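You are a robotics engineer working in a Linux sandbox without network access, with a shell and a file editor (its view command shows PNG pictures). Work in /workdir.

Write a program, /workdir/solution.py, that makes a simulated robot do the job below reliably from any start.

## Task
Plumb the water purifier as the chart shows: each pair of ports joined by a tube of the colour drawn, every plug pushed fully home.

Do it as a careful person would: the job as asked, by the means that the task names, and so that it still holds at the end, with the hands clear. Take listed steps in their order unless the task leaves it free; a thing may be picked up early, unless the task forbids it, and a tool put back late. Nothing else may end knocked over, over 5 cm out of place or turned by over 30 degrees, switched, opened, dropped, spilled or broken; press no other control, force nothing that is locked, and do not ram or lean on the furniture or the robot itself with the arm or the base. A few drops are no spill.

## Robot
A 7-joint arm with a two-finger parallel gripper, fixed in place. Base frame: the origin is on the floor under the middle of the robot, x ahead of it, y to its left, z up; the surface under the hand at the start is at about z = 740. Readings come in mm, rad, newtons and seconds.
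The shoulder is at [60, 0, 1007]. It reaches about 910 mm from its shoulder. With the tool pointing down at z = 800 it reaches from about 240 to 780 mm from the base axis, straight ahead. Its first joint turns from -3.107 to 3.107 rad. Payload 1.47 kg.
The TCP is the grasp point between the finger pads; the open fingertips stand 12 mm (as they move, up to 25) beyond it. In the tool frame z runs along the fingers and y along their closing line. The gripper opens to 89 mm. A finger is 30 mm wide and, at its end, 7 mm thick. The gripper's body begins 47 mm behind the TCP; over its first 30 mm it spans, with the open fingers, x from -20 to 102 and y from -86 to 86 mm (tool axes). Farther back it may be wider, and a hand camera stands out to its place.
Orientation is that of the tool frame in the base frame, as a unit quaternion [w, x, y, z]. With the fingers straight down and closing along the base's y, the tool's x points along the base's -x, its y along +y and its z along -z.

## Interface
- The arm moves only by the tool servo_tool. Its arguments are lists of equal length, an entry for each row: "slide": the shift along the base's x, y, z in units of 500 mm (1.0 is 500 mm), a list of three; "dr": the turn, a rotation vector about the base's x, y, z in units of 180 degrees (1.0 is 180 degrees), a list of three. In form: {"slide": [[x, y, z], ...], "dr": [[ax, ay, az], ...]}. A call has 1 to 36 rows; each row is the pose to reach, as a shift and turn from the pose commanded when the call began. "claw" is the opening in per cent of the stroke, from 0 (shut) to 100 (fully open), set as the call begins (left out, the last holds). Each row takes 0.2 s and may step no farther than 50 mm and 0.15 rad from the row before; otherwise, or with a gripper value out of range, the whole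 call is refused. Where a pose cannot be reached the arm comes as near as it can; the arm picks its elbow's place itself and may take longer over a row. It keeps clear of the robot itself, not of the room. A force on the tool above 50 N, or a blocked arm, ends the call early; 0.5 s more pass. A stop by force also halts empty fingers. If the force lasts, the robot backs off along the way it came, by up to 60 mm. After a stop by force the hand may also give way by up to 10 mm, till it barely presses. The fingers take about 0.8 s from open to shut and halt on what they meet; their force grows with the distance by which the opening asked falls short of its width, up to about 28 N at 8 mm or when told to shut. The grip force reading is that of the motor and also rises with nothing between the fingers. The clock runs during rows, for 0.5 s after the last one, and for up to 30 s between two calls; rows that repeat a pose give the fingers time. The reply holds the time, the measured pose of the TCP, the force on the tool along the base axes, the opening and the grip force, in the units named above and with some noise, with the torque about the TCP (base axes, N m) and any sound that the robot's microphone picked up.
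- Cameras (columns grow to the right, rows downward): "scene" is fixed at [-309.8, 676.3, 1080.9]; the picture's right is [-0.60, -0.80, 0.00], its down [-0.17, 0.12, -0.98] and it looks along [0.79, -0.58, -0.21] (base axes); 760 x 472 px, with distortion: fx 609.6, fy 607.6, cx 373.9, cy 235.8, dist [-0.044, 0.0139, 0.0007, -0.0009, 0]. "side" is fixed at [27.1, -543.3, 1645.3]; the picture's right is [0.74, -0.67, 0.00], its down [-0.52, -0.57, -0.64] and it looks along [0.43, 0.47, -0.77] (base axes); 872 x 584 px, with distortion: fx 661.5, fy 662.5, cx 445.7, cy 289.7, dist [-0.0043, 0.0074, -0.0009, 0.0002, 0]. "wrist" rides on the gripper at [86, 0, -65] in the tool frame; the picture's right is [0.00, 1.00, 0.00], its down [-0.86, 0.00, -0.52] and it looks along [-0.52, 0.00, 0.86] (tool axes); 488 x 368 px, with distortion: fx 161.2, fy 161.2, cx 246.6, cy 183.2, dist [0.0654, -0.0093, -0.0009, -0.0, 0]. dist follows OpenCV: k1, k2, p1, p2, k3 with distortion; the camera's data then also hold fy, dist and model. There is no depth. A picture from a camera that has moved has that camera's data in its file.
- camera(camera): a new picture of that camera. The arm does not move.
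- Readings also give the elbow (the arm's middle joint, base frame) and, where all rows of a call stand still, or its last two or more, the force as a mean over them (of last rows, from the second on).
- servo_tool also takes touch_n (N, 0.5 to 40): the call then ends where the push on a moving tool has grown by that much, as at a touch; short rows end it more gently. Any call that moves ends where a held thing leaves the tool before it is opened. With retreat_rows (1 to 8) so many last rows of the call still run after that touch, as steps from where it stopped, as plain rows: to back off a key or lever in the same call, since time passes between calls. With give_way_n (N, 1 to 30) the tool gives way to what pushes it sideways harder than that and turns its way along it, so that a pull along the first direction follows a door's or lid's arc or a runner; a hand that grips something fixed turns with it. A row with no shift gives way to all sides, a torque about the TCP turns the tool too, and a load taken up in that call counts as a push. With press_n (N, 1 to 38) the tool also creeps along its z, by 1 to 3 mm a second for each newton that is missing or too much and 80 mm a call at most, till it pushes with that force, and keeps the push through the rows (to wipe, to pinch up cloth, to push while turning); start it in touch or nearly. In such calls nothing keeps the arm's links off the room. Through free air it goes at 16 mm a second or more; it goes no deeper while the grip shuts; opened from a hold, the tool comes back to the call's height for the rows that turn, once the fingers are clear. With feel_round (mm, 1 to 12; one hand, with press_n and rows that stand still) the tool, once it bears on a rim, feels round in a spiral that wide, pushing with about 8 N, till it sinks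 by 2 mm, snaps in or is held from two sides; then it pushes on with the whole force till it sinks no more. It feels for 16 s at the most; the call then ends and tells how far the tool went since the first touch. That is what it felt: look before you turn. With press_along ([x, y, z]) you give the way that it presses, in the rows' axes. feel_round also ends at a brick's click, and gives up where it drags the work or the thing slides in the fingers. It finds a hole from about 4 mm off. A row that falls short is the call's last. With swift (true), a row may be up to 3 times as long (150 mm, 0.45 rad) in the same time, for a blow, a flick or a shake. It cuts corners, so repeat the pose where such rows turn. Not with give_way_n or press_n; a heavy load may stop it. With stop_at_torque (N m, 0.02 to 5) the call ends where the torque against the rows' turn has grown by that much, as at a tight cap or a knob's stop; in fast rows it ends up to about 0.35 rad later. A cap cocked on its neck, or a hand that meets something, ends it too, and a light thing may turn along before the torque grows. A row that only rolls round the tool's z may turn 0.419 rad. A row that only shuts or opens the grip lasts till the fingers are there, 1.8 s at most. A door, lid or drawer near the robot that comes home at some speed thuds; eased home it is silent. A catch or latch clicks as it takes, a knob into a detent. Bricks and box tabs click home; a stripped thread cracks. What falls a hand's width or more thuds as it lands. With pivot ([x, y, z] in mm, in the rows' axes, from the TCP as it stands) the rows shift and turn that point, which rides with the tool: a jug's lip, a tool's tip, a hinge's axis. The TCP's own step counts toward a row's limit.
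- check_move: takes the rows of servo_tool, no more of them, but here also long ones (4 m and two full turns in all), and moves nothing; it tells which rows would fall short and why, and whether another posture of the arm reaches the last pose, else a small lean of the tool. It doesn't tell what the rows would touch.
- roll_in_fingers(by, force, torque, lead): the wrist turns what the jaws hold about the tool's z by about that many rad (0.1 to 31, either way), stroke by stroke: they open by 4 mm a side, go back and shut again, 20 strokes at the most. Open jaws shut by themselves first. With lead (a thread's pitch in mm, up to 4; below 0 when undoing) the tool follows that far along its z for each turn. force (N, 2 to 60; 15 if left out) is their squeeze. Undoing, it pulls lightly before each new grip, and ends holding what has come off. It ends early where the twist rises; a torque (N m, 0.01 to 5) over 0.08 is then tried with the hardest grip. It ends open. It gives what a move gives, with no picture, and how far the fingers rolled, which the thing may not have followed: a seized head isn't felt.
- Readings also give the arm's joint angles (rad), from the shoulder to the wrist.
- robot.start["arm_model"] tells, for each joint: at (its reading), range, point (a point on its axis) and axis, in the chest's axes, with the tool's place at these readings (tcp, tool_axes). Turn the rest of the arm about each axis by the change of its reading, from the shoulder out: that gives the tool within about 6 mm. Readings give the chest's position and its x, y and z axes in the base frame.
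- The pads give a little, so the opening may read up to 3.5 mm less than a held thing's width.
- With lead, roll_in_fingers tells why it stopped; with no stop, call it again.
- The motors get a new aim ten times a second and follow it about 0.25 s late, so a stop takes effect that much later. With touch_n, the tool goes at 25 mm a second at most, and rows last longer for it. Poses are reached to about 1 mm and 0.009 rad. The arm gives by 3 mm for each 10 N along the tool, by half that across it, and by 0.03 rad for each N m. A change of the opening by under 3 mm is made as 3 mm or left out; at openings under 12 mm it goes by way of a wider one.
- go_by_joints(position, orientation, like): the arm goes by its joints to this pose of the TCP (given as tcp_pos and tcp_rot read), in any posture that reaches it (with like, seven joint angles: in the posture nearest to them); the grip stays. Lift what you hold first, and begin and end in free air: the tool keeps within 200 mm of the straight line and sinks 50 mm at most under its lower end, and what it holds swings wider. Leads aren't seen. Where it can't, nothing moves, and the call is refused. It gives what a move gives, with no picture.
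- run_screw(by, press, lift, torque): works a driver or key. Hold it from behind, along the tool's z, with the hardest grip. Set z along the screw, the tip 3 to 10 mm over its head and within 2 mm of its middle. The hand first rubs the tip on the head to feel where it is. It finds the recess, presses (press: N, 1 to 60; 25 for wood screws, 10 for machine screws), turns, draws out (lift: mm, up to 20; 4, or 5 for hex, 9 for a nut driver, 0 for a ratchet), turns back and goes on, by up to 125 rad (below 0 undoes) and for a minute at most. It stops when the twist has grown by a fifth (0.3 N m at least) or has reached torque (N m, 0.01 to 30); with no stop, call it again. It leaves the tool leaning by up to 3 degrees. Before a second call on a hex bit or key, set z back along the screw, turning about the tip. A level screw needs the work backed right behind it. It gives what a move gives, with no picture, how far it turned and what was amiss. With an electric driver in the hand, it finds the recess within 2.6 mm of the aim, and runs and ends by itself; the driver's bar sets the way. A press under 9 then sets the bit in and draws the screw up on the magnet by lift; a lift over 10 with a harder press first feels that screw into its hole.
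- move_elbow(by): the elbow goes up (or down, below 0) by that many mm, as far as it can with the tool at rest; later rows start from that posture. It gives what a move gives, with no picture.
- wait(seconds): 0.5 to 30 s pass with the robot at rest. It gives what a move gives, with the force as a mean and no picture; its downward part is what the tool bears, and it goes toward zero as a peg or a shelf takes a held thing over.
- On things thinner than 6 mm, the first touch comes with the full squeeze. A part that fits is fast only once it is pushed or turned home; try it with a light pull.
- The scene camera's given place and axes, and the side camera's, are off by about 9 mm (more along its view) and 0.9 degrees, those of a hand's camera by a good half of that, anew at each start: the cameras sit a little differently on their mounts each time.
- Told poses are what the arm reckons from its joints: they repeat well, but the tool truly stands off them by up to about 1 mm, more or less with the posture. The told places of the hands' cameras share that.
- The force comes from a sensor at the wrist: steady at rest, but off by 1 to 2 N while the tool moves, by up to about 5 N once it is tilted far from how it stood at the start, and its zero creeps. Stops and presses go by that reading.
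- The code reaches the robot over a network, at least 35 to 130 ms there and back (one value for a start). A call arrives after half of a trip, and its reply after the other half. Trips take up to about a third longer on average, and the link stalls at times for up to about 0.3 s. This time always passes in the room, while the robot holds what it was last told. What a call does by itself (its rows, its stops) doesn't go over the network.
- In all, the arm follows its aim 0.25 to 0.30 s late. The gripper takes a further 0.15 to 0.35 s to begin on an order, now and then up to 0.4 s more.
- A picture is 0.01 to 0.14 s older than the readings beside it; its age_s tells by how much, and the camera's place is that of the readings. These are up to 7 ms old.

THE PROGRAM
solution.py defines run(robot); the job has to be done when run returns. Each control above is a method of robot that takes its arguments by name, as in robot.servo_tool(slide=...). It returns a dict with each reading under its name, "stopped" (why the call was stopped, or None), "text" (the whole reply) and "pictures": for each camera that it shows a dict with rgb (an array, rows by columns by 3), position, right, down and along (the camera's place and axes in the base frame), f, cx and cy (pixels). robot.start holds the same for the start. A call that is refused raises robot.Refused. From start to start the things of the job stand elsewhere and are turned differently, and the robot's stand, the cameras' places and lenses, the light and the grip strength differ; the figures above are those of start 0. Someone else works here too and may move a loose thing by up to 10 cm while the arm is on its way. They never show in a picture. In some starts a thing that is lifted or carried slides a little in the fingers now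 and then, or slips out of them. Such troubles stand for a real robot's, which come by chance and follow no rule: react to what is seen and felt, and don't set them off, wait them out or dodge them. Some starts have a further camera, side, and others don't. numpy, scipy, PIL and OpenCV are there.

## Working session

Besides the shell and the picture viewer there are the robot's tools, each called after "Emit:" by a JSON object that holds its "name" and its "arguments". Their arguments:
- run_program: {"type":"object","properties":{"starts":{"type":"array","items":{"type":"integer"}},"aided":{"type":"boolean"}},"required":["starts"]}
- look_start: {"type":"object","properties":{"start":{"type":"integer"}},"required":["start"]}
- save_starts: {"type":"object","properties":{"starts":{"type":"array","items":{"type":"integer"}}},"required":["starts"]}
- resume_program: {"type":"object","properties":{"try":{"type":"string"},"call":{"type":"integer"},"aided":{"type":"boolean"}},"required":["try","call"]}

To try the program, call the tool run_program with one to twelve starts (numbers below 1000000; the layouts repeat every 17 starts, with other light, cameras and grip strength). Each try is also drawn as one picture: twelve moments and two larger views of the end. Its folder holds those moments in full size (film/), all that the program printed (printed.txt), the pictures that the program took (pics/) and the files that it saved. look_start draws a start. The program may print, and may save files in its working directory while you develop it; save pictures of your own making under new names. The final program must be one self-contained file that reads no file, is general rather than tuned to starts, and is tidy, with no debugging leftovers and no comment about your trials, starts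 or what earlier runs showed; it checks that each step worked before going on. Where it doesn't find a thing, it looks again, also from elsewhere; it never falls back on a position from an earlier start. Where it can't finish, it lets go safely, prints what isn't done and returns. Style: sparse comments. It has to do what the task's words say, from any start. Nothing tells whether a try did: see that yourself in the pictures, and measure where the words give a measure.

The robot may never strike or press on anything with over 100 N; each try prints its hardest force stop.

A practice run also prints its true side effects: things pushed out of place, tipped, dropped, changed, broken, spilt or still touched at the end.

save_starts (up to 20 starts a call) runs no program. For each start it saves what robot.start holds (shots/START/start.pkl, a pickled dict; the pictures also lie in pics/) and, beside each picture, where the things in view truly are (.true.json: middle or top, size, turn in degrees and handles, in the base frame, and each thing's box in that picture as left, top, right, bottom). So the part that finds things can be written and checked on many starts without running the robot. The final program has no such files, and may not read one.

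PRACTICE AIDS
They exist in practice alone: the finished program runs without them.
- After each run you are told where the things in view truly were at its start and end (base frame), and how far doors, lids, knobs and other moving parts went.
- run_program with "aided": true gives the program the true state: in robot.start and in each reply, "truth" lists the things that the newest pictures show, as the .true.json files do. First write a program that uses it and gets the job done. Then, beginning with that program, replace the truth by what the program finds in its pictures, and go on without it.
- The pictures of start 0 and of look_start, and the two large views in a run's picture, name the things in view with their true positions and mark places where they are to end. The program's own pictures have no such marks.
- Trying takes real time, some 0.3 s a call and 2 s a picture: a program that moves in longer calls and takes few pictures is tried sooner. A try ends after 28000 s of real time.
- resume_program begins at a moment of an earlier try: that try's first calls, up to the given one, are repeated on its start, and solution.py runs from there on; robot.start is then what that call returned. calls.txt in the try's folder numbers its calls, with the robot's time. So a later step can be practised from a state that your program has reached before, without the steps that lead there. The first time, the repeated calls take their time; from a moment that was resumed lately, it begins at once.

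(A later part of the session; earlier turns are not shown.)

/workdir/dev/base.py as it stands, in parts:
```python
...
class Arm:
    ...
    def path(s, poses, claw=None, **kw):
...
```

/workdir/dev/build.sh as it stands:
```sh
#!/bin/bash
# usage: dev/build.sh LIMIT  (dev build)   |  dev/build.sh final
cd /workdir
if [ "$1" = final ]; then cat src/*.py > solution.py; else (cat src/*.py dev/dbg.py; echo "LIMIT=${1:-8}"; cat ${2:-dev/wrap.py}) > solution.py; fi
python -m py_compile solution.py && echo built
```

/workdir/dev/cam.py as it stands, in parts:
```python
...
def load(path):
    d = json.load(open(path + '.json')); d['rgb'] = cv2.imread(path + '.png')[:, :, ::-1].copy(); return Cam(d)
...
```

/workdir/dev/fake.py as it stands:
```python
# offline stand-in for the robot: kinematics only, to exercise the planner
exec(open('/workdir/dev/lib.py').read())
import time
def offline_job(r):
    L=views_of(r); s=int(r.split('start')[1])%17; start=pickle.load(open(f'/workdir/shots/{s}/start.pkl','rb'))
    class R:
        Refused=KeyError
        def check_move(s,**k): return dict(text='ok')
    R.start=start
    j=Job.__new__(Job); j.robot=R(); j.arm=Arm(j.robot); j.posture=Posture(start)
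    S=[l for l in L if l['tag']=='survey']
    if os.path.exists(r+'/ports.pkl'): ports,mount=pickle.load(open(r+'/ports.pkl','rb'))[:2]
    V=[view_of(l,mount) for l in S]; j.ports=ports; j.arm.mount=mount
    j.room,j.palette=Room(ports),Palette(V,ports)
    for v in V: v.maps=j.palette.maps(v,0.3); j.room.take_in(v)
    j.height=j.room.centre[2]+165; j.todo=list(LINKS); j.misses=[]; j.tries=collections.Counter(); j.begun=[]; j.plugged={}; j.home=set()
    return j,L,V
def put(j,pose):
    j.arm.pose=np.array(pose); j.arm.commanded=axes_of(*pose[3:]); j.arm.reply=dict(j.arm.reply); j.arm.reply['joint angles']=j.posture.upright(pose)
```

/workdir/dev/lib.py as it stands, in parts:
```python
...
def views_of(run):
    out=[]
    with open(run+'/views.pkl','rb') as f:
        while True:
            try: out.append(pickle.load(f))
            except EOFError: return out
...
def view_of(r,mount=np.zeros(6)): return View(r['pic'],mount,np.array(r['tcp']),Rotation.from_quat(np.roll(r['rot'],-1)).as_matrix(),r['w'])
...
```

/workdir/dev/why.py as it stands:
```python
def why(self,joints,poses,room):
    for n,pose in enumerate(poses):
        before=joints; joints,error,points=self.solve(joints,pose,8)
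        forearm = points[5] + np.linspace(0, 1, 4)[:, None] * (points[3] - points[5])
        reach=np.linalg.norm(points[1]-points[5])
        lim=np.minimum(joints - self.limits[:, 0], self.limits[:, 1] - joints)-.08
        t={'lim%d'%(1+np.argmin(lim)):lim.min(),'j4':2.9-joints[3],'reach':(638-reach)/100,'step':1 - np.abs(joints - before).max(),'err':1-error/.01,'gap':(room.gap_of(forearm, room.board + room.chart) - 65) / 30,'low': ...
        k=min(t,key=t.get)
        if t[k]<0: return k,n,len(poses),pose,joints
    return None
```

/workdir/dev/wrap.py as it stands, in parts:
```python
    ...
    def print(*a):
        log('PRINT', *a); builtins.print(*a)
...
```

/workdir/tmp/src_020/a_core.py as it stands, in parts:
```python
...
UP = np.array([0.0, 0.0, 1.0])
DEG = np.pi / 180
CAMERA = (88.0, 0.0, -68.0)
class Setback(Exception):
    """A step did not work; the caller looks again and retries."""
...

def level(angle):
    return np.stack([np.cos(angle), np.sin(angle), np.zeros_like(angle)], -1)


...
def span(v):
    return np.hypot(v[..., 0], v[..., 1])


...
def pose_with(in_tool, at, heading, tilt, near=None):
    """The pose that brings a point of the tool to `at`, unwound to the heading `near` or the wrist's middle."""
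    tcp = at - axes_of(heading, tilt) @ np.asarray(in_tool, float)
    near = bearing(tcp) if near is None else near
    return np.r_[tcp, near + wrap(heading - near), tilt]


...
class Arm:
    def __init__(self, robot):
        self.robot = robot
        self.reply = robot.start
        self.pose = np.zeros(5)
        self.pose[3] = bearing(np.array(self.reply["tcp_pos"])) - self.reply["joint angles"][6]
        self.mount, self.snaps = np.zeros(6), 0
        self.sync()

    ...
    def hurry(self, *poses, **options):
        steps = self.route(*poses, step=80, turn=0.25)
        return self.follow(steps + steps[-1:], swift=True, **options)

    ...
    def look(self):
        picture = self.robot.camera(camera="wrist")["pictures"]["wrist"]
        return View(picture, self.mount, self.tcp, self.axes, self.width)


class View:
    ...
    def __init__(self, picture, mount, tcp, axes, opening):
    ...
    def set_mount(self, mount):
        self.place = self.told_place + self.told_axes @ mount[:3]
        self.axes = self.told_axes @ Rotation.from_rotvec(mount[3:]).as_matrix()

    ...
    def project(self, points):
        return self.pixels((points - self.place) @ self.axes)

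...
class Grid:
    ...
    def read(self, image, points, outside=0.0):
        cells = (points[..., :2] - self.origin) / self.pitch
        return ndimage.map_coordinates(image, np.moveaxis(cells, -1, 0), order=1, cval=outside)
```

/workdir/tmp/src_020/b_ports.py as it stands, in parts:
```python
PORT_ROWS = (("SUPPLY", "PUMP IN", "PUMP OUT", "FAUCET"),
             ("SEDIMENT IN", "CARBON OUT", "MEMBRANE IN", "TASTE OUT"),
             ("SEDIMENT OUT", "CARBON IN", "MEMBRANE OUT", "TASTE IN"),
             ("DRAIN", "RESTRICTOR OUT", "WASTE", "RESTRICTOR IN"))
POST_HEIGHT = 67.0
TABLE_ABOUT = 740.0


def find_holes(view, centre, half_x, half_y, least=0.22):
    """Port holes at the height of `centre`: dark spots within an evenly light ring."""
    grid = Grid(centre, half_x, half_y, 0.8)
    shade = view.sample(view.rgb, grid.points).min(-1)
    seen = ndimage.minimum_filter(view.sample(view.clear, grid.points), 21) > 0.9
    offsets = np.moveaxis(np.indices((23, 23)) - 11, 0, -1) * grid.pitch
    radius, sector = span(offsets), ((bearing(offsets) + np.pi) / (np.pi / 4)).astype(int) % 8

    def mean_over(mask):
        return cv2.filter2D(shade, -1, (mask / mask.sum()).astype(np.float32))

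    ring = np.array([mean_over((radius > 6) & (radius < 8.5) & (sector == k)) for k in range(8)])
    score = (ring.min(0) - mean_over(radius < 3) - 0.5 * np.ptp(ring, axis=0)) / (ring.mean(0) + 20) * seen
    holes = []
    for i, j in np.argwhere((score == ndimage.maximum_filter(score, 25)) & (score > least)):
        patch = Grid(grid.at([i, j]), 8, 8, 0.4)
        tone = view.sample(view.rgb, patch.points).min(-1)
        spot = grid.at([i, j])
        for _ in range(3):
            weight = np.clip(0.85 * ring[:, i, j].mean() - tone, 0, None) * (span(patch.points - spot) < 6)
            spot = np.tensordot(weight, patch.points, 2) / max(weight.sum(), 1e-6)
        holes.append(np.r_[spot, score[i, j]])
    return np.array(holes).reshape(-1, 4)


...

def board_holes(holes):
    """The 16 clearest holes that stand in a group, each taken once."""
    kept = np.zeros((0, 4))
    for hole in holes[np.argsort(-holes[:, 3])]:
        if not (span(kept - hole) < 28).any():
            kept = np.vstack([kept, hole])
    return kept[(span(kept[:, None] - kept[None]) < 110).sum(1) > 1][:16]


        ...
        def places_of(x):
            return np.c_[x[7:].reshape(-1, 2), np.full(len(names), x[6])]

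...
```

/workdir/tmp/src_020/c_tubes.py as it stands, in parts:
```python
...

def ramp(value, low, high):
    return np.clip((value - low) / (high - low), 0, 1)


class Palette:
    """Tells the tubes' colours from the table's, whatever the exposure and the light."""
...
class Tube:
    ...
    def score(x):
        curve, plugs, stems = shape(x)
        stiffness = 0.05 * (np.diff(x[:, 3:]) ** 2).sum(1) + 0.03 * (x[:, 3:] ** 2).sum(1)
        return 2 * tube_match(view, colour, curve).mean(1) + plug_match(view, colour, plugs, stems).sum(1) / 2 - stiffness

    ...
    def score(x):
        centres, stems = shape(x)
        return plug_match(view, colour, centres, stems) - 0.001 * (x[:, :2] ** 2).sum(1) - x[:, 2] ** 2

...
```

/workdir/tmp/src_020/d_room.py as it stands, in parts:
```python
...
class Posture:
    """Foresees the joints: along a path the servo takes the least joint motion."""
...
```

```bash
cd /workdir && python - <<'EOF'
import re
s=open('src/b_ports.py').read()
head=s[:s.index('POST_HEIGHT')]
s=s.replace(head,'''PORT_ROWS = (("SUPPLY", "PUMP IN", "PUMP OUT", "FAUCET"),
             ("SEDIMENT IN", "CARBON OUT", "MEMBRANE IN", "TASTE OUT"),
             ("SEDIMENT OUT", "CARBON IN", "MEMBRANE OUT", "TASTE IN"),
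             ("DRAIN", "RESTRICTOR OUT", "WASTE", "RESTRICTOR IN"))
# Where these ports stand on the purifier's plate: ahead of its middle + 1j * to the left of it.
PORT_PATTERN = np.array([-118 + 190j, -52 + 190j, 52 + 190j, 118 + 190j,
                         -105 + 122j, -35 + 122j, 35 + 122j, 105 + 122j,
                         -105 - 122j, -35 - 122j, 35 - 122j, 105 - 122j,
                         -105 - 195j, -22 - 195j, 35 - 168j, 112 - 195j])
''')
s=s[:s.index('def board_holes')]+'''def places_of(plate):
    """The ports of a plate at (x, y, height of the ports, turn)."""
    xy = plate[0] + 1j * plate[1] + np.exp(1j * plate[3]) * PORT_PATTERN
    return np.c_[xy.real, xy.imag, np.full(len(xy), plate[2])]


def match_plate(holes):
    """The plate whose ports fall on most of these holes, and on how many."""
    best = (0, None)
    for turn, hole in itertools.product(np.arange(-45, 46, 1.5) * DEG, holes):
        places = places_of([0, 0, hole[2], turn])
        shifts = hole - places
        apart = span(shifts[:, None, None] + places[:, None] - holes).min(-1)
        count = ramp(apart, 16, 4).sum(1)
        if count.max() > best[0]:
            best = (count.max(), np.r_[shifts[np.argmax(count), :2], hole[2], turn])
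    return best


def adjust(views, plate, mount):
    """Fits the camera's mount and the plate's place to the holes seen in all views."""
    for reach in (25, 4):
        seen, places = [], places_of(plate)
        for view in views:
            view.set_mount(mount)
            holes = find_holes(view, plate[:3], *(np.ptp(places, axis=0)[:2] / 2 + 50))
            if len(holes):
                apart = span(holes[:, None] - places[None])
                near = apart.min(0) < reach
                seen.append((view, np.flatnonzero(near), view.project(holes[apart.argmin(0)[near]])))

        def misses(x):
            parts = [x[:6] / [25, 25, 35, 0.05, 0.05, 0.05]]
            for view, which, pixels in seen:
                view.set_mount(x[:6])
                parts.append((view.project(places_of(x[6:])[which]) - pixels).ravel())
            return np.concatenate(parts)

        fit = least_squares(misses, np.r_[mount, plate], loss="soft_l1", f_scale=0.3,
                            x_scale=[1, 1, 1, 0.005, 0.005, 0.005, 1, 1, 1, 0.005])
        mount, plate = fit.x[:6], fit.x[6:]
    for view in views:
        view.set_mount(mount)
    if len(fit.fun) < 100 or np.median(np.abs(fit.fun)) > 0.6:
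        raise Setback("the ports were not seen clearly")
    return plate, mount


def survey(arm, aside):
    """Finds the ports and calibrates the wrist camera on them."""
    holes, views = np.zeros((0, 3)), []
    for x, y in ((490, 30), (400, 30), (490, 220), (490, -180), (600, 30)):
        spot = np.array([x, y + aside, TABLE_ABOUT + POST_HEIGHT])
        arm.hurry(pose_with(CAMERA, spot + UP * 310, 0.0, 24 * DEG), claw=0)
        views.append(arm.look())
        holes = np.vstack([holes, find_holes(views[-1], spot, 330, 480)])
        count, plate = match_plate(holes)
        if count > 11:
            break
    else:
        raise Setback("the purifier's ports were not found")
    for side, middle in zip((1, -1), places_of(plate).reshape(2, 8, 3).mean(1)):
        for beside, above, heading, tilt in ((-70, 185, 80, 38), (0, 200, 0, 10), (-50, 125, -80, -20), (150, 225, -90, 12)):
            arm.hurry(pose_with(CAMERA, middle + [0, side * beside + aside, above], side * heading * DEG, tilt * DEG))
            views.append(arm.look())
    plate, arm.mount = adjust(views, plate, arm.mount)
    return dict(zip(sum(PORT_ROWS, ()), places_of(plate))), views

'''
s=s.replace('def find_holes(view, centre, half_x, half_y, least=0.22):','def find_holes(view, centre, half_x, half_y):').replace('(score > least)','(score > 0.25)')
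s=s.replace('holes.append(np.r_[spot, score[i, j]])\n    return np.array(holes).reshape(-1, 4)','holes.append(spot)\n    return np.array(holes).reshape(-1, 3)')
open('src/b_ports.py','w').write(s)
c=open('src/c_tubes.py').read()
r='''def ramp(value, low, high):
    return np.clip((value - low) / (high - low), 0, 1)


'''
c=c.replace(r,''); open('src/c_tubes.py','w').write(c)
a=open('src/a_core.py').read()
a=a.replace('def level(angle):',r+'def level(angle):'); open('src/a_core.py','w').write(a)
e=open('src/e_job.py').read()
e=e.replace('''    def __init__(self, robot):
        self.robot, self.arm, self.posture = robot, Arm(robot), Posture(robot.start)
        self.ports, views = survey(self.arm)
''','''    def __init__(self, robot):
        self.robot, self.arm, self.posture = robot, Arm(robot), Posture(robot.start)
        self.ports, views = find_ports(self.arm)
''')
open('src/e_job.py','w').write(e)
s=open('src/b_ports.py').read().rstrip('\n')+'''


def find_ports(arm):
    for aside in (0, 30):
        try:
            return survey(arm, aside)
        except Setback as setback:
            print("looking again:", setback)
    return survey(arm, -30)


'''
open('src/b_ports.py','w').write(s)
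EOF
cat > tmp/v3.py <<'EOF'
exec(open('/workdir/dev/lib.py').read())
import time
for run in sorted(glob.glob('runs/020_start*')+glob.glob('runs/016_start*')+glob.glob('runs/019_start*')):
    L=[l for l in views_of(run) if l['tag']=='survey']
    V=[view_of(l) for l in L]
    t=time.time()
    h=find_holes(V[0],np.array([490,30,807.]),330,480)
    n,plate=match_plate(h); t1=time.time()-t
    out=f'{run} {len(h)} {n:.1f} {plate} {t1:.1f}s'
    if os.path.exists(run+'/ports.pkl'):
        ports,m=pickle.load(open(run+'/ports.pkl','rb'))[:2]
        if plate is None or n<8: plate=np.r_[np.mean(list(ports.values()),0),0]
        p,mount=adjust([V[0]]+V[-8:],plate,np.zeros(6))
        d=places_of(p)-np.array([ports[k] for k in sum(PORT_ROWS,())])
        out+=f' diff {d.mean(0)} max {np.abs(d).max():.2f} z {p[2]:.2f} dm {(mount-m)*[1,1,1,1000,1000,1000]}'
    print(out)
EOF
python tmp/v3.py
```

```text
runs/016_start18 13 12.0 [378.81 112.79 807.    -0.08] 0.6s diff [-0.02  0.01  0.13] max 0.27 z 806.89 dm [ 0.05  0.04  0.01  0.21 -0.18 -0.29]
runs/016_start20 15 15.0 [531.31 -52.24 807.     0.03] 0.6s diff [-0.   -0.02 -0.05] max 0.26 z 806.96 dm [ 0.03  0.06 -0.06  0.2  -0.32  0.64]
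runs/016_start26 16 11.3 [553.86 -28.71 807.     0.05] 0.6s diff [ 0.01 -0.03  0.01] max 0.34 z 806.41 dm [ 0.02  0.08 -0.1   0.13  0.14 -0.32]
runs/016_start29 16 16.0 [580.29  84.59 807.     0.08] 0.6s diff [0.02 0.03 0.1 ] max 0.33 z 806.75 dm [ 0.04  0.02  0.    0.19 -0.37  0.17]
runs/016_start31 16 16.0 [518.24  48.71 807.     0.05] 0.5s diff [-0.01  0.02 -0.44] max 0.44 z 806.48 dm [-0.07 -0.08  0.1  -0.24  0.27  0.19]
runs/016_start32 16 16.0 [469.32  29.66 807.    -0.05] 0.6s diff [-0.02  0.01  0.13] max 0.31 z 807.55 dm [-0.    0.11 -0.15  0.17  0.07  0.04]
runs/019_start35 10 9.0 [377.12 104.57 807.    -0.08] 0.6s diff [-0.02  0.01 -0.06] max 0.28 z 806.92 dm [ 0.14 -0.1   0.04 -0.42 -0.78  0.2 ]
runs/019_start37 15 12.2 [526.95 -44.19 807.     0.05] 0.6s diff [ 0.03 -0.01  0.15] max 0.21 z 806.66 dm [ 0.05  0.08 -0.1   0.22 -0.43  0.37]
runs/019_start43 16 15.6 [557.86 -35.75 807.     0.03] 0.6s diff [-0.02 -0.06  0.72] max 0.74 z 807.14 dm [ 0.03  0.26 -0.43  0.54 -0.21  0.31]
runs/019_start46 16 16.0 [574.96  85.36 807.     0.08] 0.6s diff [-0.02 -0.02 -0.16] max 0.35 z 806.64 dm [-0.02 -0.1  -0.05 -0.56  0.21 -0.07]
runs/020_start34 17 12.9 [442.19  20.57 807.    -0.03] 0.7s diff [-0.01 -0.02 -0.11] max 0.26 z 806.51 dm [ 0.03 -0.06  0.11 -0.16 -0.23  0.24]
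runs/020_start36 14 12.0 [376.31 141.53 807.     0.08] 0.5s diff [-0.04  0.01 -0.03] max 0.30 z 806.39 dm [ 0.06 -0.06  0.06 -0.17 -0.38 -0.17]
runs/020_start38 16 14.5 [513.79   6.71 807.    -0.08] 0.6s
runs/020_start39 14 12.3 [486.12  90.88 807.    -0.03] 0.5s
runs/020_start40 13 13.0 [447.62 157.69 807.    -0.03] 0.5s diff [-0.02 -0.03 -0.07] max 0.30 z 806.65 dm [ 0.05  0.16  0.04  0.89 -0.19 -0.12]
runs/020_start41 16 15.0 [478.77  -0.31 807.    -0.05] 0.7s diff [-0.01 -0.02 -0.09] max 0.16 z 806.90 dm [ 0.01 -0.02  0.02 -0.1  -0.09  0.25]
runs/020_start42 16 11.5 [494.2   51.03 807.     0.03] 0.6s diff [-0.03  0.02  0.24] max 0.32 z 806.58 dm [ 0.17  0.06 -0.14 -0.01 -0.58 -0.65]
runs/020_start44 15 14.1 [512.48 148.39 807.     0.  ] 0.6s diff [ 0.   -0.02 -0.2 ] max 0.31 z 806.40 dm [ 0.02  0.14  0.15  0.96  0.13 -0.29]
runs/020_start45 16 14.8 [456.51  77.45 807.     0.  ] 0.6s diff [-0.   -0.02 -0.1 ] max 0.24 z 806.90 dm [ 0.03  0.1  -0.04  0.44 -0.16  0.18]
runs/020_start47 14 10.7 [367.19 -16.9  807.     0.05] 0.7s diff [-0.03  0.01 -0.25] max 0.25 z 806.57 dm [-0.02 -0.14  0.19 -0.27  0.09  0.04]
runs/020_start50 16 12.0 [579.78   4.1  807.     0.05] 0.6s diff [-0.04  0.07  0.04] max 0.67 z 806.68 dm [-0.06 -0.05  0.26  0.2  -0.43  0.97]
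```

```bash
cd /workdir && sed -i 's/count = ramp(apart, 16, 4).sum(1)/count = ramp(apart, 24, 6).sum(1)/; s/for reach in (25, 4):/for reach in (22, 8, 4):/; s/if count > 11:/if count > 10.5:/' src/b_ports.py && python tmp/v3.py | cut -c1-120; cat tmp/t2.py tmp/s1.py
```

```text
runs/016_start18 13 12.0 [379.12 111.89 807.    -0.08] 0.6s diff [-0.02  0.01  0.13] max 0.27 z 806.89 dm [ 0.05  0.04  
runs/016_start20 15 15.0 [527.52 -51.45 807.     0.03] 0.6s diff [-0.   -0.02 -0.05] max 0.26 z 806.96 dm [ 0.03  0.06 -
runs/016_start26 16 14.0 [553.86 -28.71 807.     0.05] 0.5s diff [ 0.01 -0.03  0.01] max 0.34 z 806.41 dm [ 0.01  0.08 -
runs/016_start29 16 16.0 [582.53  85.12 807.     0.08] 0.6s diff [0.02 0.03 0.1 ] max 0.33 z 806.75 dm [ 0.04  0.02  0. 
runs/016_start31 16 16.0 [517.09  51.03 807.     0.05] 0.6s diff [-0.01  0.02 -0.44] max 0.44 z 806.48 dm [-0.07 -0.08  
runs/016_start32 16 16.0 [469.32  29.66 807.    -0.05] 0.6s diff [-0.02  0.01  0.13] max 0.31 z 807.55 dm [-0.    0.11 -
runs/019_start35 10 9.0 [377.12 104.57 807.    -0.08] 0.6s diff [-0.02  0.01 -0.06] max 0.28 z 806.92 dm [ 0.14 -0.1   0
runs/019_start37 15 13.9 [526.95 -44.19 807.     0.05] 0.6s diff [ 0.03 -0.01  0.15] max 0.21 z 806.66 dm [ 0.05  0.08 -
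runs/019_start43 16 16.0 [560.09 -36.69 807.     0.03] 0.6s diff [-0.02 -0.06  0.72] max 0.74 z 807.14 dm [ 0.03  0.26 -
runs/019_start46 16 16.0 [574.56  84.87 807.     0.05] 0.6s diff [-0.02 -0.02 -0.16] max 0.35 z 806.64 dm [-0.02 -0.1  -
runs/020_start34 17 14.9 [439.06  14.1  807.    -0.03] 0.6s diff [-0.01 -0.02 -0.11] max 0.26 z 806.51 dm [ 0.03 -0.06  
runs/020_start36 14 12.0 [379.76 142.2  807.     0.08] 0.5s diff [-0.04  0.01 -0.03] max 0.30 z 806.39 dm [ 0.06 -0.06  
runs/020_start38 16 15.8 [515.36   5.97 807.    -0.08] 0.6s
runs/020_start39 14 13.7 [486.12  90.88 807.    -0.03] 0.5s
runs/020_start40 13 13.0 [448.4  157.27 807.    -0.03] 0.5s diff [-0.02 -0.03 -0.07] max 0.30 z 806.65 dm [ 0.05  0.17  
runs/020_start41 16 16.0 [478.77  -0.31 807.    -0.05] 0.6s diff [-0.01 -0.02 -0.09] max 0.16 z 806.90 dm [ 0.01 -0.02  
runs/020_start42 16 14.1 [494.2   51.03 807.     0.03] 0.6s diff [-0.03  0.02  0.24] max 0.32 z 806.58 dm [ 0.17  0.06 -
runs/020_start44 15 14.9 [512.48 148.39 807.     0.  ] 0.6s diff [ 0.   -0.02 -0.2 ] max 0.31 z 806.40 dm [ 0.02  0.13  
runs/020_start45 16 15.0 [454.12  76.7  807.    -0.03] 0.6s diff [-0.   -0.02 -0.1 ] max 0.24 z 806.90 dm [ 0.03  0.1  -
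runs/020_start47 14 12.1 [367.19 -16.9  807.     0.05] 0.6s diff [-0.03  0.01 -0.25] max 0.25 z 806.57 dm [-0.02 -0.14  
runs/020_start50 16 14.4 [579.78   4.1  807.     0.05] 0.6s diff [-0.04  0.07  0.04] max 0.67 z 806.68 dm [-0.06 -0.05  
exec(open('dev/fake.py').read())
for r in sorted(glob.glob(sys.argv[1])):
    j,L,V=offline_job(r); c=j.room.centre; done=[]
    print(r,c)
    for v,side in ((V[-1],-1),(V[-5],1)):
        T=lying_tubes(v,Grid(c+[30,side*370,-60],300,190,1.5),range(4))
        for _ in range(4):
            spot,p=j.side_view(side,0); put(j,p); t0=time.time()
            t,plan=j.choose(T)
            if not t: print('none'); break
            T=[x for x in T if x is not t]
            for x in T: x.covered=x.covering=0
            if plan: print('  ',plan.link,'cost %.0f'%plan.cost,plan.centre[:2].round(),round(plan.grip[3]/DEG),plan.opening,round(plan.heading/DEG),'%.1fs'%(time.time()-t0)); link=[l for l in LINKS if plan.link[1] in l][0]
            else:
                print('  ',COLOURS[t.colour],'LAYOUT',t.plugs[:,:2].round().tolist(),'%.1fs'%(time.time()-t0)); link=[l for l in j.todo if l[0]==COLOURS[t.colour]][0]
            j.todo.remove(link); done.append(link); j.room.set_arches(done)
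exec(open('dev/fake.py').read()); exec(open('dev/why.py').read())
for r in ['runs/016_start20','runs/016_start18','runs/016_start26','runs/016_start29','runs/016_start31','runs/016_start32']:
    j,L,V=offline_job(r); print(r,j.room.centre.round()); done=[]
    for link in LINKS:
        first,second=j.ports[link[1]],j.ports[link[2]]; out=bearing(j.room.left*j.side_of(first)); row=[]
        for d in range(-120,121,30):
            a=out+d*DEG; centre=first+181*level(a)+UP*71; stem=level(a)*np.cos(.35)-UP*np.sin(.35)
            row.append('%.0f'%j.second_cost(link,centre,stem))
        t0=time.time(); W=j.ways_in(link)
        print('%-14s'%link[1],' '.join('%4s'%x for x in row),[(round(c),o[1][:6],round(h/DEG)) for c,o,h in W],'%.1fs'%(time.time()-t0))
        done.append(link); j.room.set_arches(done)
```

```bash
cd /workdir && nproc && sed -i "s/^for r in \[.*\]:/for r in sys.argv[1:]:/" tmp/s1.py && for s in 34 36 40 41 42 44 45 47 50; do (OMP_NUM_THREADS=1 python tmp/t2.py runs/020_start$s > tmp/o2_$s.txt 2>&1 &) ; done; sleep 200; cat tmp/o2_*.txt | sed "s/'//g"
```

```text
2
runs/020_start34 [443.66  14.87 806.62]
   (black, WASTE, RESTRICTOR IN) cost 0 [ 677. -396.] -13 30 89 2.9s
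   (black, DRAIN, RESTRICTOR OUT) cost 3 [ 656. -323.] -18 30 89 3.0s
   (blue, MEMBRANE OUT, TASTE IN) cost 2 [ 567. -323.] 3 30 89 3.7s
   (white, SEDIMENT OUT, CARBON IN) cost 6 [ 558. -244.] 24 27 89 1.8s
   (red, SEDIMENT IN, SUPPLY) cost 8 [573. 272.] -20 31 -91 2.0s
   (white, CARBON OUT, PUMP IN) cost 0 [641. 364.] 9 30 -91 0.6s
   (blue, TASTE OUT, FAUCET) cost 0 [584. 320.] -28 30 -91 0.7s
   (white, MEMBRANE IN, PUMP OUT) cost 4 [522. 381.] 24 27 -91 0.3s
runs/020_start36 [376.69 135.21 806.42]
   (black, DRAIN, RESTRICTOR OUT) cost 2 [ 487. -225.] 3 30 80 2.8s
   (black, WASTE, RESTRICTOR IN) cost 0 [ 545. -251.] 14 30 95 1.9s
   (blue, MEMBRANE OUT, TASTE IN) cost 1 [ 560. -173.] -2 21 95 2.7s
   (white, SEDIMENT OUT, CARBON IN) cost 5 [ 527. -136.] 7 27 95 1.4s
   (white, CARBON OUT, PUMP IN) cost 0 [531. 476.] 3 30 -85 1.9s
   (blue, TASTE OUT, FAUCET) cost 0 [543. 594.] 12 30 -85 2.3s
   (red, SEDIMENT IN, SUPPLY) cost 8 [521. 421.] 1 21 -85 0.7s
   (white, MEMBRANE IN, PUMP OUT) cost 4 [593. 517.] -14 27 -85 0.7s
runs/020_start40 [447.75 161.76 806.72]
   (black, DRAIN, RESTRICTOR OUT) cost 0 [ 583. -183.] 9 30 88 0.9s
   (black, WASTE, RESTRICTOR IN) cost 0 [ 594. -234.] 22 30 88 1.0s
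   (white, SEDIMENT OUT, CARBON IN) cost 2 [646. -88.] 15 30 88 1.5s
   blue LAYOUT [[350.0, -91.0], [584.0, -89.0]] 0.8s
   (white, CARBON OUT, PUMP IN) cost 0 [550. 459.] -2 30 -92 3.1s
   (white, MEMBRANE IN, PUMP OUT) cost 0 [595. 528.] 4 30 -92 3.1s
   (blue, TASTE OUT, FAUCET) cost 2 [523. 576.] -17 30 -92 3.1s
   (red, SEDIMENT IN, SUPPLY) cost 45 [323. 429.] 196 31 -92 0.5s
runs/020_start41 [478.03  -3.83 806.99]
   (black, DRAIN, RESTRICTOR OUT) cost 0 [ 668. -417.] -13 30 87 1.4s
   (black, WASTE, RESTRICTOR IN) cost 0 [ 562. -411.] 19 30 87 1.9s
   (white, SEDIMENT OUT, CARBON IN) cost 4 [ 668. -266.] 14 27 87 2.6s
   (blue, MEMBRANE OUT, TASTE IN) cost 0 [ 560. -303.] 6 30 87 1.0s
   (white, CARBON OUT, PUMP IN) cost 0 [669. 388.] 3 30 -93 3.3s
   (white, MEMBRANE IN, PUMP OUT) cost 1 [551. 314.] 0 30 -93 2.2s
   (blue, TASTE OUT, FAUCET) cost 0 [549. 404.] -7 30 -93 2.3s
   (red, SEDIMENT IN, SUPPLY) cost 7 [600. 271.] -7 27 -93 1.1s
runs/020_start42 [495.43  42.56 806.35]
   (black, DRAIN, RESTRICTOR OUT) cost 0 [ 684. -346.] -8 30 91 1.9s
   (black, WASTE, RESTRICTOR IN) cost 0 [ 609. -382.] 17 30 91 2.2s
   (white, SEDIMENT OUT, CARBON IN) cost 0 [ 679. -237.] -4 30 91 1.4s
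   (blue, MEMBRANE OUT, TASTE IN) cost 0 [ 623. -285.] -5 30 91 1.3s
   (white, CARBON OUT, PUMP IN) cost 0 [701. 402.] 11 30 -89 2.5s
   (white, MEMBRANE IN, PUMP OUT) cost 0 [599. 418.] 10 30 -89 2.1s
   (blue, TASTE OUT, FAUCET) cost 0 [632. 524.] 7 30 -89 3.3s
   (red, SEDIMENT IN, SUPPLY) cost 8 [636. 298.] -24 31 -89 0.6s
runs/020_start44 [517.13 159.68 806.61]
   (black, DRAIN, RESTRICTOR OUT) cost 0 [ 674. -195.] 33 30 89 2.1s
   (white, SEDIMENT OUT, CARBON IN) cost 1 [ 662. -133.] -10 21 89 2.8s
   (black, WASTE, RESTRICTOR IN) cost 4 [ 506. -248.] -9 27 74 0.9s
   (blue, MEMBRANE OUT, TASTE IN) cost 4 [ 559. -175.] -19 30 89 0.9s
   (white, CARBON OUT, PUMP IN) cost 1 [638. 457.] -6 30 -91 2.1s
   (white, MEMBRANE IN, PUMP OUT) cost 1 [613. 501.] -7 30 -91 4.1s
   (blue, TASTE OUT, FAUCET) cost 9 [606. 571.] -1 31 -91 5.7s
   red LAYOUT [[317.0, 413.0], [551.0, 412.0]] 0.5s
runs/020_start45 [458.81  79.12 807.  ]
   (black, DRAIN, RESTRICTOR OUT) cost 0 [ 658. -250.] -3 30 89 1.7s
   (white, SEDIMENT OUT, CARBON IN) cost 4 [ 633. -209.] 1 27 89 1.7s
   (blue, MEMBRANE OUT, TASTE IN) cost 0 [ 559. -227.] -12 30 89 1.1s
none
   (red, SEDIMENT IN, SUPPLY) cost 0 [619. 363.] 3 30 -91 1.0s
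   (white, CARBON OUT, PUMP IN) cost 0 [643. 475.] 0 30 -91 1.1s
   (white, MEMBRANE IN, PUMP OUT) cost 0 [667. 440.] 11 30 -91 1.4s
   (blue, TASTE OUT, FAUCET) cost 0 [555. 502.] -10 30 -91 2.4s
runs/020_start47 [374.24 -10.19 806.81]
   (black, WASTE, RESTRICTOR IN) cost 0 [ 602. -456.] -8 30 93 5.4s
   (blue, MEMBRANE OUT, TASTE IN) cost 1 [ 598. -331.] 1 30 93 6.4s
   (black, DRAIN, RESTRICTOR OUT) cost 6 [ 476. -420.] -10 30 78 7.1s
   (white, SEDIMENT OUT, CARBON IN) cost 10 [ 555. -273.] 13 27 63 2.6s
   (white, CARBON OUT, PUMP IN) cost 0 [465. 329.] 14 30 -87 0.8s
   (red, SEDIMENT IN, SUPPLY) cost 9 [577. 277.] -1 30 -87 1.3s
   (white, MEMBRANE IN, PUMP OUT) cost 14 [594. 393.] 13 27 -87 0.6s
   (blue, TASTE OUT, FAUCET) cost 0 [627. 413.] -4 30 -87 0.2s
runs/020_start50 [576.89   4.98 806.64]
   (black, DRAIN, RESTRICTOR OUT) cost 1 [ 713. -382.] -9 30 94 1.9s
   (black, WASTE, RESTRICTOR IN) cost 1 [ 644. -341.] -6 30 94 1.5s
   (blue, MEMBRANE OUT, TASTE IN) cost 2 [ 716. -296.] 2 21 94 3.2s
   (white, SEDIMENT OUT, CARBON IN) cost 4 [ 689. -263.] 10 27 94 1.8s
   (white, CARBON OUT, PUMP IN) cost 1 [727. 323.] 3 30 -86 3.7s
   (white, MEMBRANE IN, PUMP OUT) cost 0 [659. 332.] 0 30 -86 1.7s
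   (blue, TASTE OUT, FAUCET) cost 0 [670. 405.] -18 30 -86 2.2s
   (red, SEDIMENT IN, SUPPLY) cost 4 [667. 284.] -8 27 -86 0.3s
```

```bash
cd /workdir && dev/build.sh 8
```

```text
built
```

Emit:
{"name": "run_program", "arguments": {"starts": [60,63,55,56], "aided": true}}

```text
start 60: the program ran to its end; ended at 726 s after 460 calls; force stops 3, the hardest at 50 N; side effects: none; picture: runs/021_start60/film.png
truly, at the start (base frame, mm): red tube middle [653.0, 230.0, 745.0]; red tube plug middle [536.0, 190.0, 747.0], turned -72.0 degrees; red tube plug middle [768.0, 278.0, 747.0], turned -67.0 degrees; white tube middle [585.0, -316.0, 745.0]; white tube plug middle [460.0, -316.0, 747.0], turned -90.0 degrees; white tube plug middle [709.0, -317.0, 747.0], turned -90.0 degrees; white tube middle [604.0, 295.0, 749.0]; white tube plug middle [482.0, 271.0, 747.0], turned 101.0 degrees; white tube plug middle [725.0, 326.0, 747.0], turned 102.0 degrees; white tube middle [658.0, 253.0, 748.0]; white tube plug middle [595.0, 361.0, 747.0], turned -153.0 degrees; white tube plug middle [717.0, 143.0, 749.0], turned -156.0 degrees; blue tube middle [613.0, -371.0, 745.0]; blue tube plug middle [488.0, -376.0, 747.0], turned -87.0 degrees; blue tube plug middle [737.0, -365.0, 747.0], turned -87.0 degrees; blue tube middle [600.0, 377.0, 745.0]
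truly, at the end (base frame, mm): red tube middle [438.0, 112.0, 879.0]; red tube plug middle [431.0, 146.0, 812.0], turned 160.0 degrees; red tube plug middle [446.0, 78.0, 812.0], turned -129.0 degrees; white tube middle [491.0, -172.0, 878.0]; white tube plug middle [526.0, -162.0, 812.0], turned 176.0 degrees; white tube plug middle [456.0, -165.0, 812.0], turned 6.0 degrees; white tube middle [592.0, 119.0, 879.0]; white tube plug middle [586.0, 84.0, 812.0], turned 47.0 degrees; white tube plug middle [601.0, 153.0, 812.0], turned -34.0 degrees; white tube middle [505.0, 114.0, 879.0]; white tube plug middle [516.0, 81.0, 812.0], turned 46.0 degrees; white tube plug middle [497.0, 149.0, 812.0], turned -20.0 degrees; blue tube middle [631.0, -166.0, 877.0]; blue tube plug middle [666.0, -157.0, 812.0], turned 178.0 degrees; blue tube plug middle [596.0, -160.0, 812.0], turned 6.0 degrees; blue tube middle [662.0, 121.0, 879.0]

start 63: the program ran to its end; ended at 857 s after 524 calls; force stops 3, the hardest at 50 N; side effects: none; picture: runs/021_start63/film.png
truly, at the start (base frame, mm): red tube middle [535.0, 345.0, 745.0]; red tube plug middle [411.0, 346.0, 747.0], turned -90.0 degrees; red tube plug middle [660.0, 345.0, 747.0], turned -90.0 degrees; white tube middle [555.0, -323.0, 748.0]; white tube plug middle [565.0, -199.0, 747.0], turned -97.0 degrees; white tube plug middle [537.0, -446.0, 747.0], turned 163.0 degrees; white tube middle [578.0, 415.0, 745.0]; white tube plug middle [454.0, 401.0, 747.0], turned -83.0 degrees; white tube plug middle [702.0, 429.0, 747.0], turned -84.0 degrees; white tube middle [508.0, 426.0, 745.0]; white tube plug middle [384.0, 411.0, 747.0], turned -83.0 degrees; white tube plug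 middle [631.0, 441.0, 747.0], turned -83.0 degrees; blue tube middle [636.0, -313.0, 751.0]; blue tube plug middle [619.0, -436.0, 747.0], turned -9.0 degrees; blue tube plug middle [653.0, -190.0, 747.0], turned -7.0 degrees; blue tube middle [531.0, 554.0, 745.0]
truly, at the end (base frame, mm): red tube middle [463.0, 238.0, 879.0]; red tube plug middle [471.0, 203.0, 812.0], turned 0.0 degrees; red tube plug middle [453.0, 271.0, 812.0], turned 27.0 degrees; white tube middle [522.0, -42.0, 878.0]; white tube plug middle [558.0, -35.0, 812.0], turned -65.0 degrees; white tube plug middle [487.0, -40.0, 812.0], turned -108.0 degrees; white tube middle [530.0, 243.0, 879.0]; white tube plug middle [519.0, 275.0, 812.0], turned -151.0 degrees; white tube plug middle [541.0, 208.0, 812.0], turned -172.0 degrees; white tube middle [618.0, 248.0, 879.0]; white tube plug middle [623.0, 282.0, 812.0], turned -164.0 degrees; white tube plug middle [611.0, 213.0, 812.0], turned -178.0 degrees; blue tube middle [662.0, -35.0, 878.0]; blue tube plug middle [697.0, -26.0, 812.0], turned 150.0 degrees; blue tube plug middle [627.0, -31.0, 812.0], turned 29.0 degrees; blue tube middle [687.0, 253.0, 879.0]

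start 55: the program ran to its end; ended at 679 s after 432 calls; force stops 3, the hardest at 50 N; side effects: none; picture: runs/021_start55/film.png
truly, at the start (base frame, mm): red tube middle [533.0, 273.0, 745.0]; red tube plug middle [409.0, 280.0, 747.0], turned -93.0 degrees; red tube plug middle [657.0, 267.0, 747.0], turned -93.0 degrees; white tube middle [501.0, -278.0, 745.0]; white tube plug middle [376.0, -282.0, 747.0], turned -88.0 degrees; white tube plug middle [625.0, -275.0, 747.0], turned -88.0 degrees; white tube middle [465.0, 297.0, 745.0]; white tube plug middle [341.0, 301.0, 747.0], turned -92.0 degrees; white tube plug middle [590.0, 294.0, 747.0], turned -92.0 degrees; white tube middle [584.0, 331.0, 745.0]; white tube plug middle [459.0, 332.0, 747.0], turned -91.0 degrees; white tube plug middle [708.0, 329.0, 747.0], turned -91.0 degrees; blue tube middle [585.0, -369.0, 745.0]; blue tube plug middle [472.0, -421.0, 747.0], turned -65.0 degrees; blue tube plug middle [700.0, -321.0, 747.0], turned -68.0 degrees; blue tube middle [616.0, 414.0, 745.0]
truly, at the end (base frame, mm): red tube middle [420.0, 175.0, 879.0]; red tube plug middle [415.0, 209.0, 812.0], turned -168.0 degrees; red tube plug middle [424.0, 140.0, 812.0], turned -179.0 degrees; white tube middle [439.0, -114.0, 878.0]; white tube plug middle [476.0, -108.0, 812.0], turned 169.0 degrees; white tube plug middle [406.0, -103.0, 812.0], turned -5.0 degrees; white tube middle [574.0, 163.0, 879.0]; white tube plug middle [585.0, 197.0, 812.0], turned 179.0 degrees; white tube plug middle [563.0, 130.0, 812.0], turned -179.0 degrees; white tube middle [488.0, 171.0, 879.0]; white tube plug middle [481.0, 205.0, 812.0], turned -154.0 degrees; white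 tube plug middle [493.0, 135.0, 812.0], turned 176.0 degrees; blue tube middle [579.0, -123.0, 878.0]; blue tube plug middle [616.0, -118.0, 812.0], turned -177.0 degrees; blue tube plug middle [546.0, -113.0, 812.0], turned -18.0 degrees; blue tube middle [643.0, 159.0, 879.0]

start 56: the program ran to its end; ended at 729 s after 464 calls; force stops 2, the hardest at 51 N; side effects: none; picture: runs/021_start56/film.png
truly, at the start (base frame, mm): red tube middle [512.0, 369.0, 745.0]; red tube plug middle [388.0, 378.0, 747.0], turned -94.0 degrees; red tube plug middle [636.0, 360.0, 747.0], turned -94.0 degrees; white tube middle [586.0, -170.0, 745.0]; white tube plug middle [462.0, -177.0, 747.0], turned -87.0 degrees; white tube plug middle [711.0, -163.0, 747.0], turned -87.0 degrees; white tube middle [517.0, 414.0, 745.0]; white tube plug middle [392.0, 410.0, 747.0], turned -88.0 degrees; white tube plug middle [641.0, 417.0, 747.0], turned -88.0 degrees; white tube middle [569.0, 461.0, 745.0]; white tube plug middle [444.0, 457.0, 747.0], turned -89.0 degrees; white tube plug middle [693.0, 463.0, 747.0], turned -89.0 degrees; blue tube middle [526.0, -209.0, 745.0]; blue tube plug middle [402.0, -216.0, 747.0], turned -87.0 degrees; blue tube plug middle [650.0, -201.0, 747.0], turned -87.0 degrees; blue tube middle [585.0, 509.0, 745.0]
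truly, at the end (base frame, mm): red tube middle [372.0, 245.0, 879.0]; red tube plug middle [365.0, 279.0, 812.0], turned -154.0 degrees; red tube plug middle [377.0, 210.0, 812.0], turned 177.0 degrees; white tube middle [407.0, -42.0, 878.0]; white tube plug middle [443.0, -35.0, 812.0], turned 179.0 degrees; white tube plug middle [372.0, -34.0, 813.0], turned -2.0 degrees; white tube middle [438.0, 244.0, 879.0]; white tube plug middle [431.0, 277.0, 812.0], turned 171.0 degrees; white tube plug middle [447.0, 208.0, 812.0], turned -177.0 degrees; white tube middle [526.0, 242.0, 879.0]; white tube plug middle [535.0, 275.0, 812.0], turned 175.0 degrees; white tube plug middle [517.0, 207.0, 812.0], turned -178.0 degrees; blue tube middle [545.0, -47.0, 877.0]; blue tube plug middle [583.0, -38.0, 812.0], turned -174.0 degrees; blue tube plug middle [512.0, -37.0, 812.0], turned -38.0 degrees; blue tube middle [595.0, 240.0, 879.0]
```

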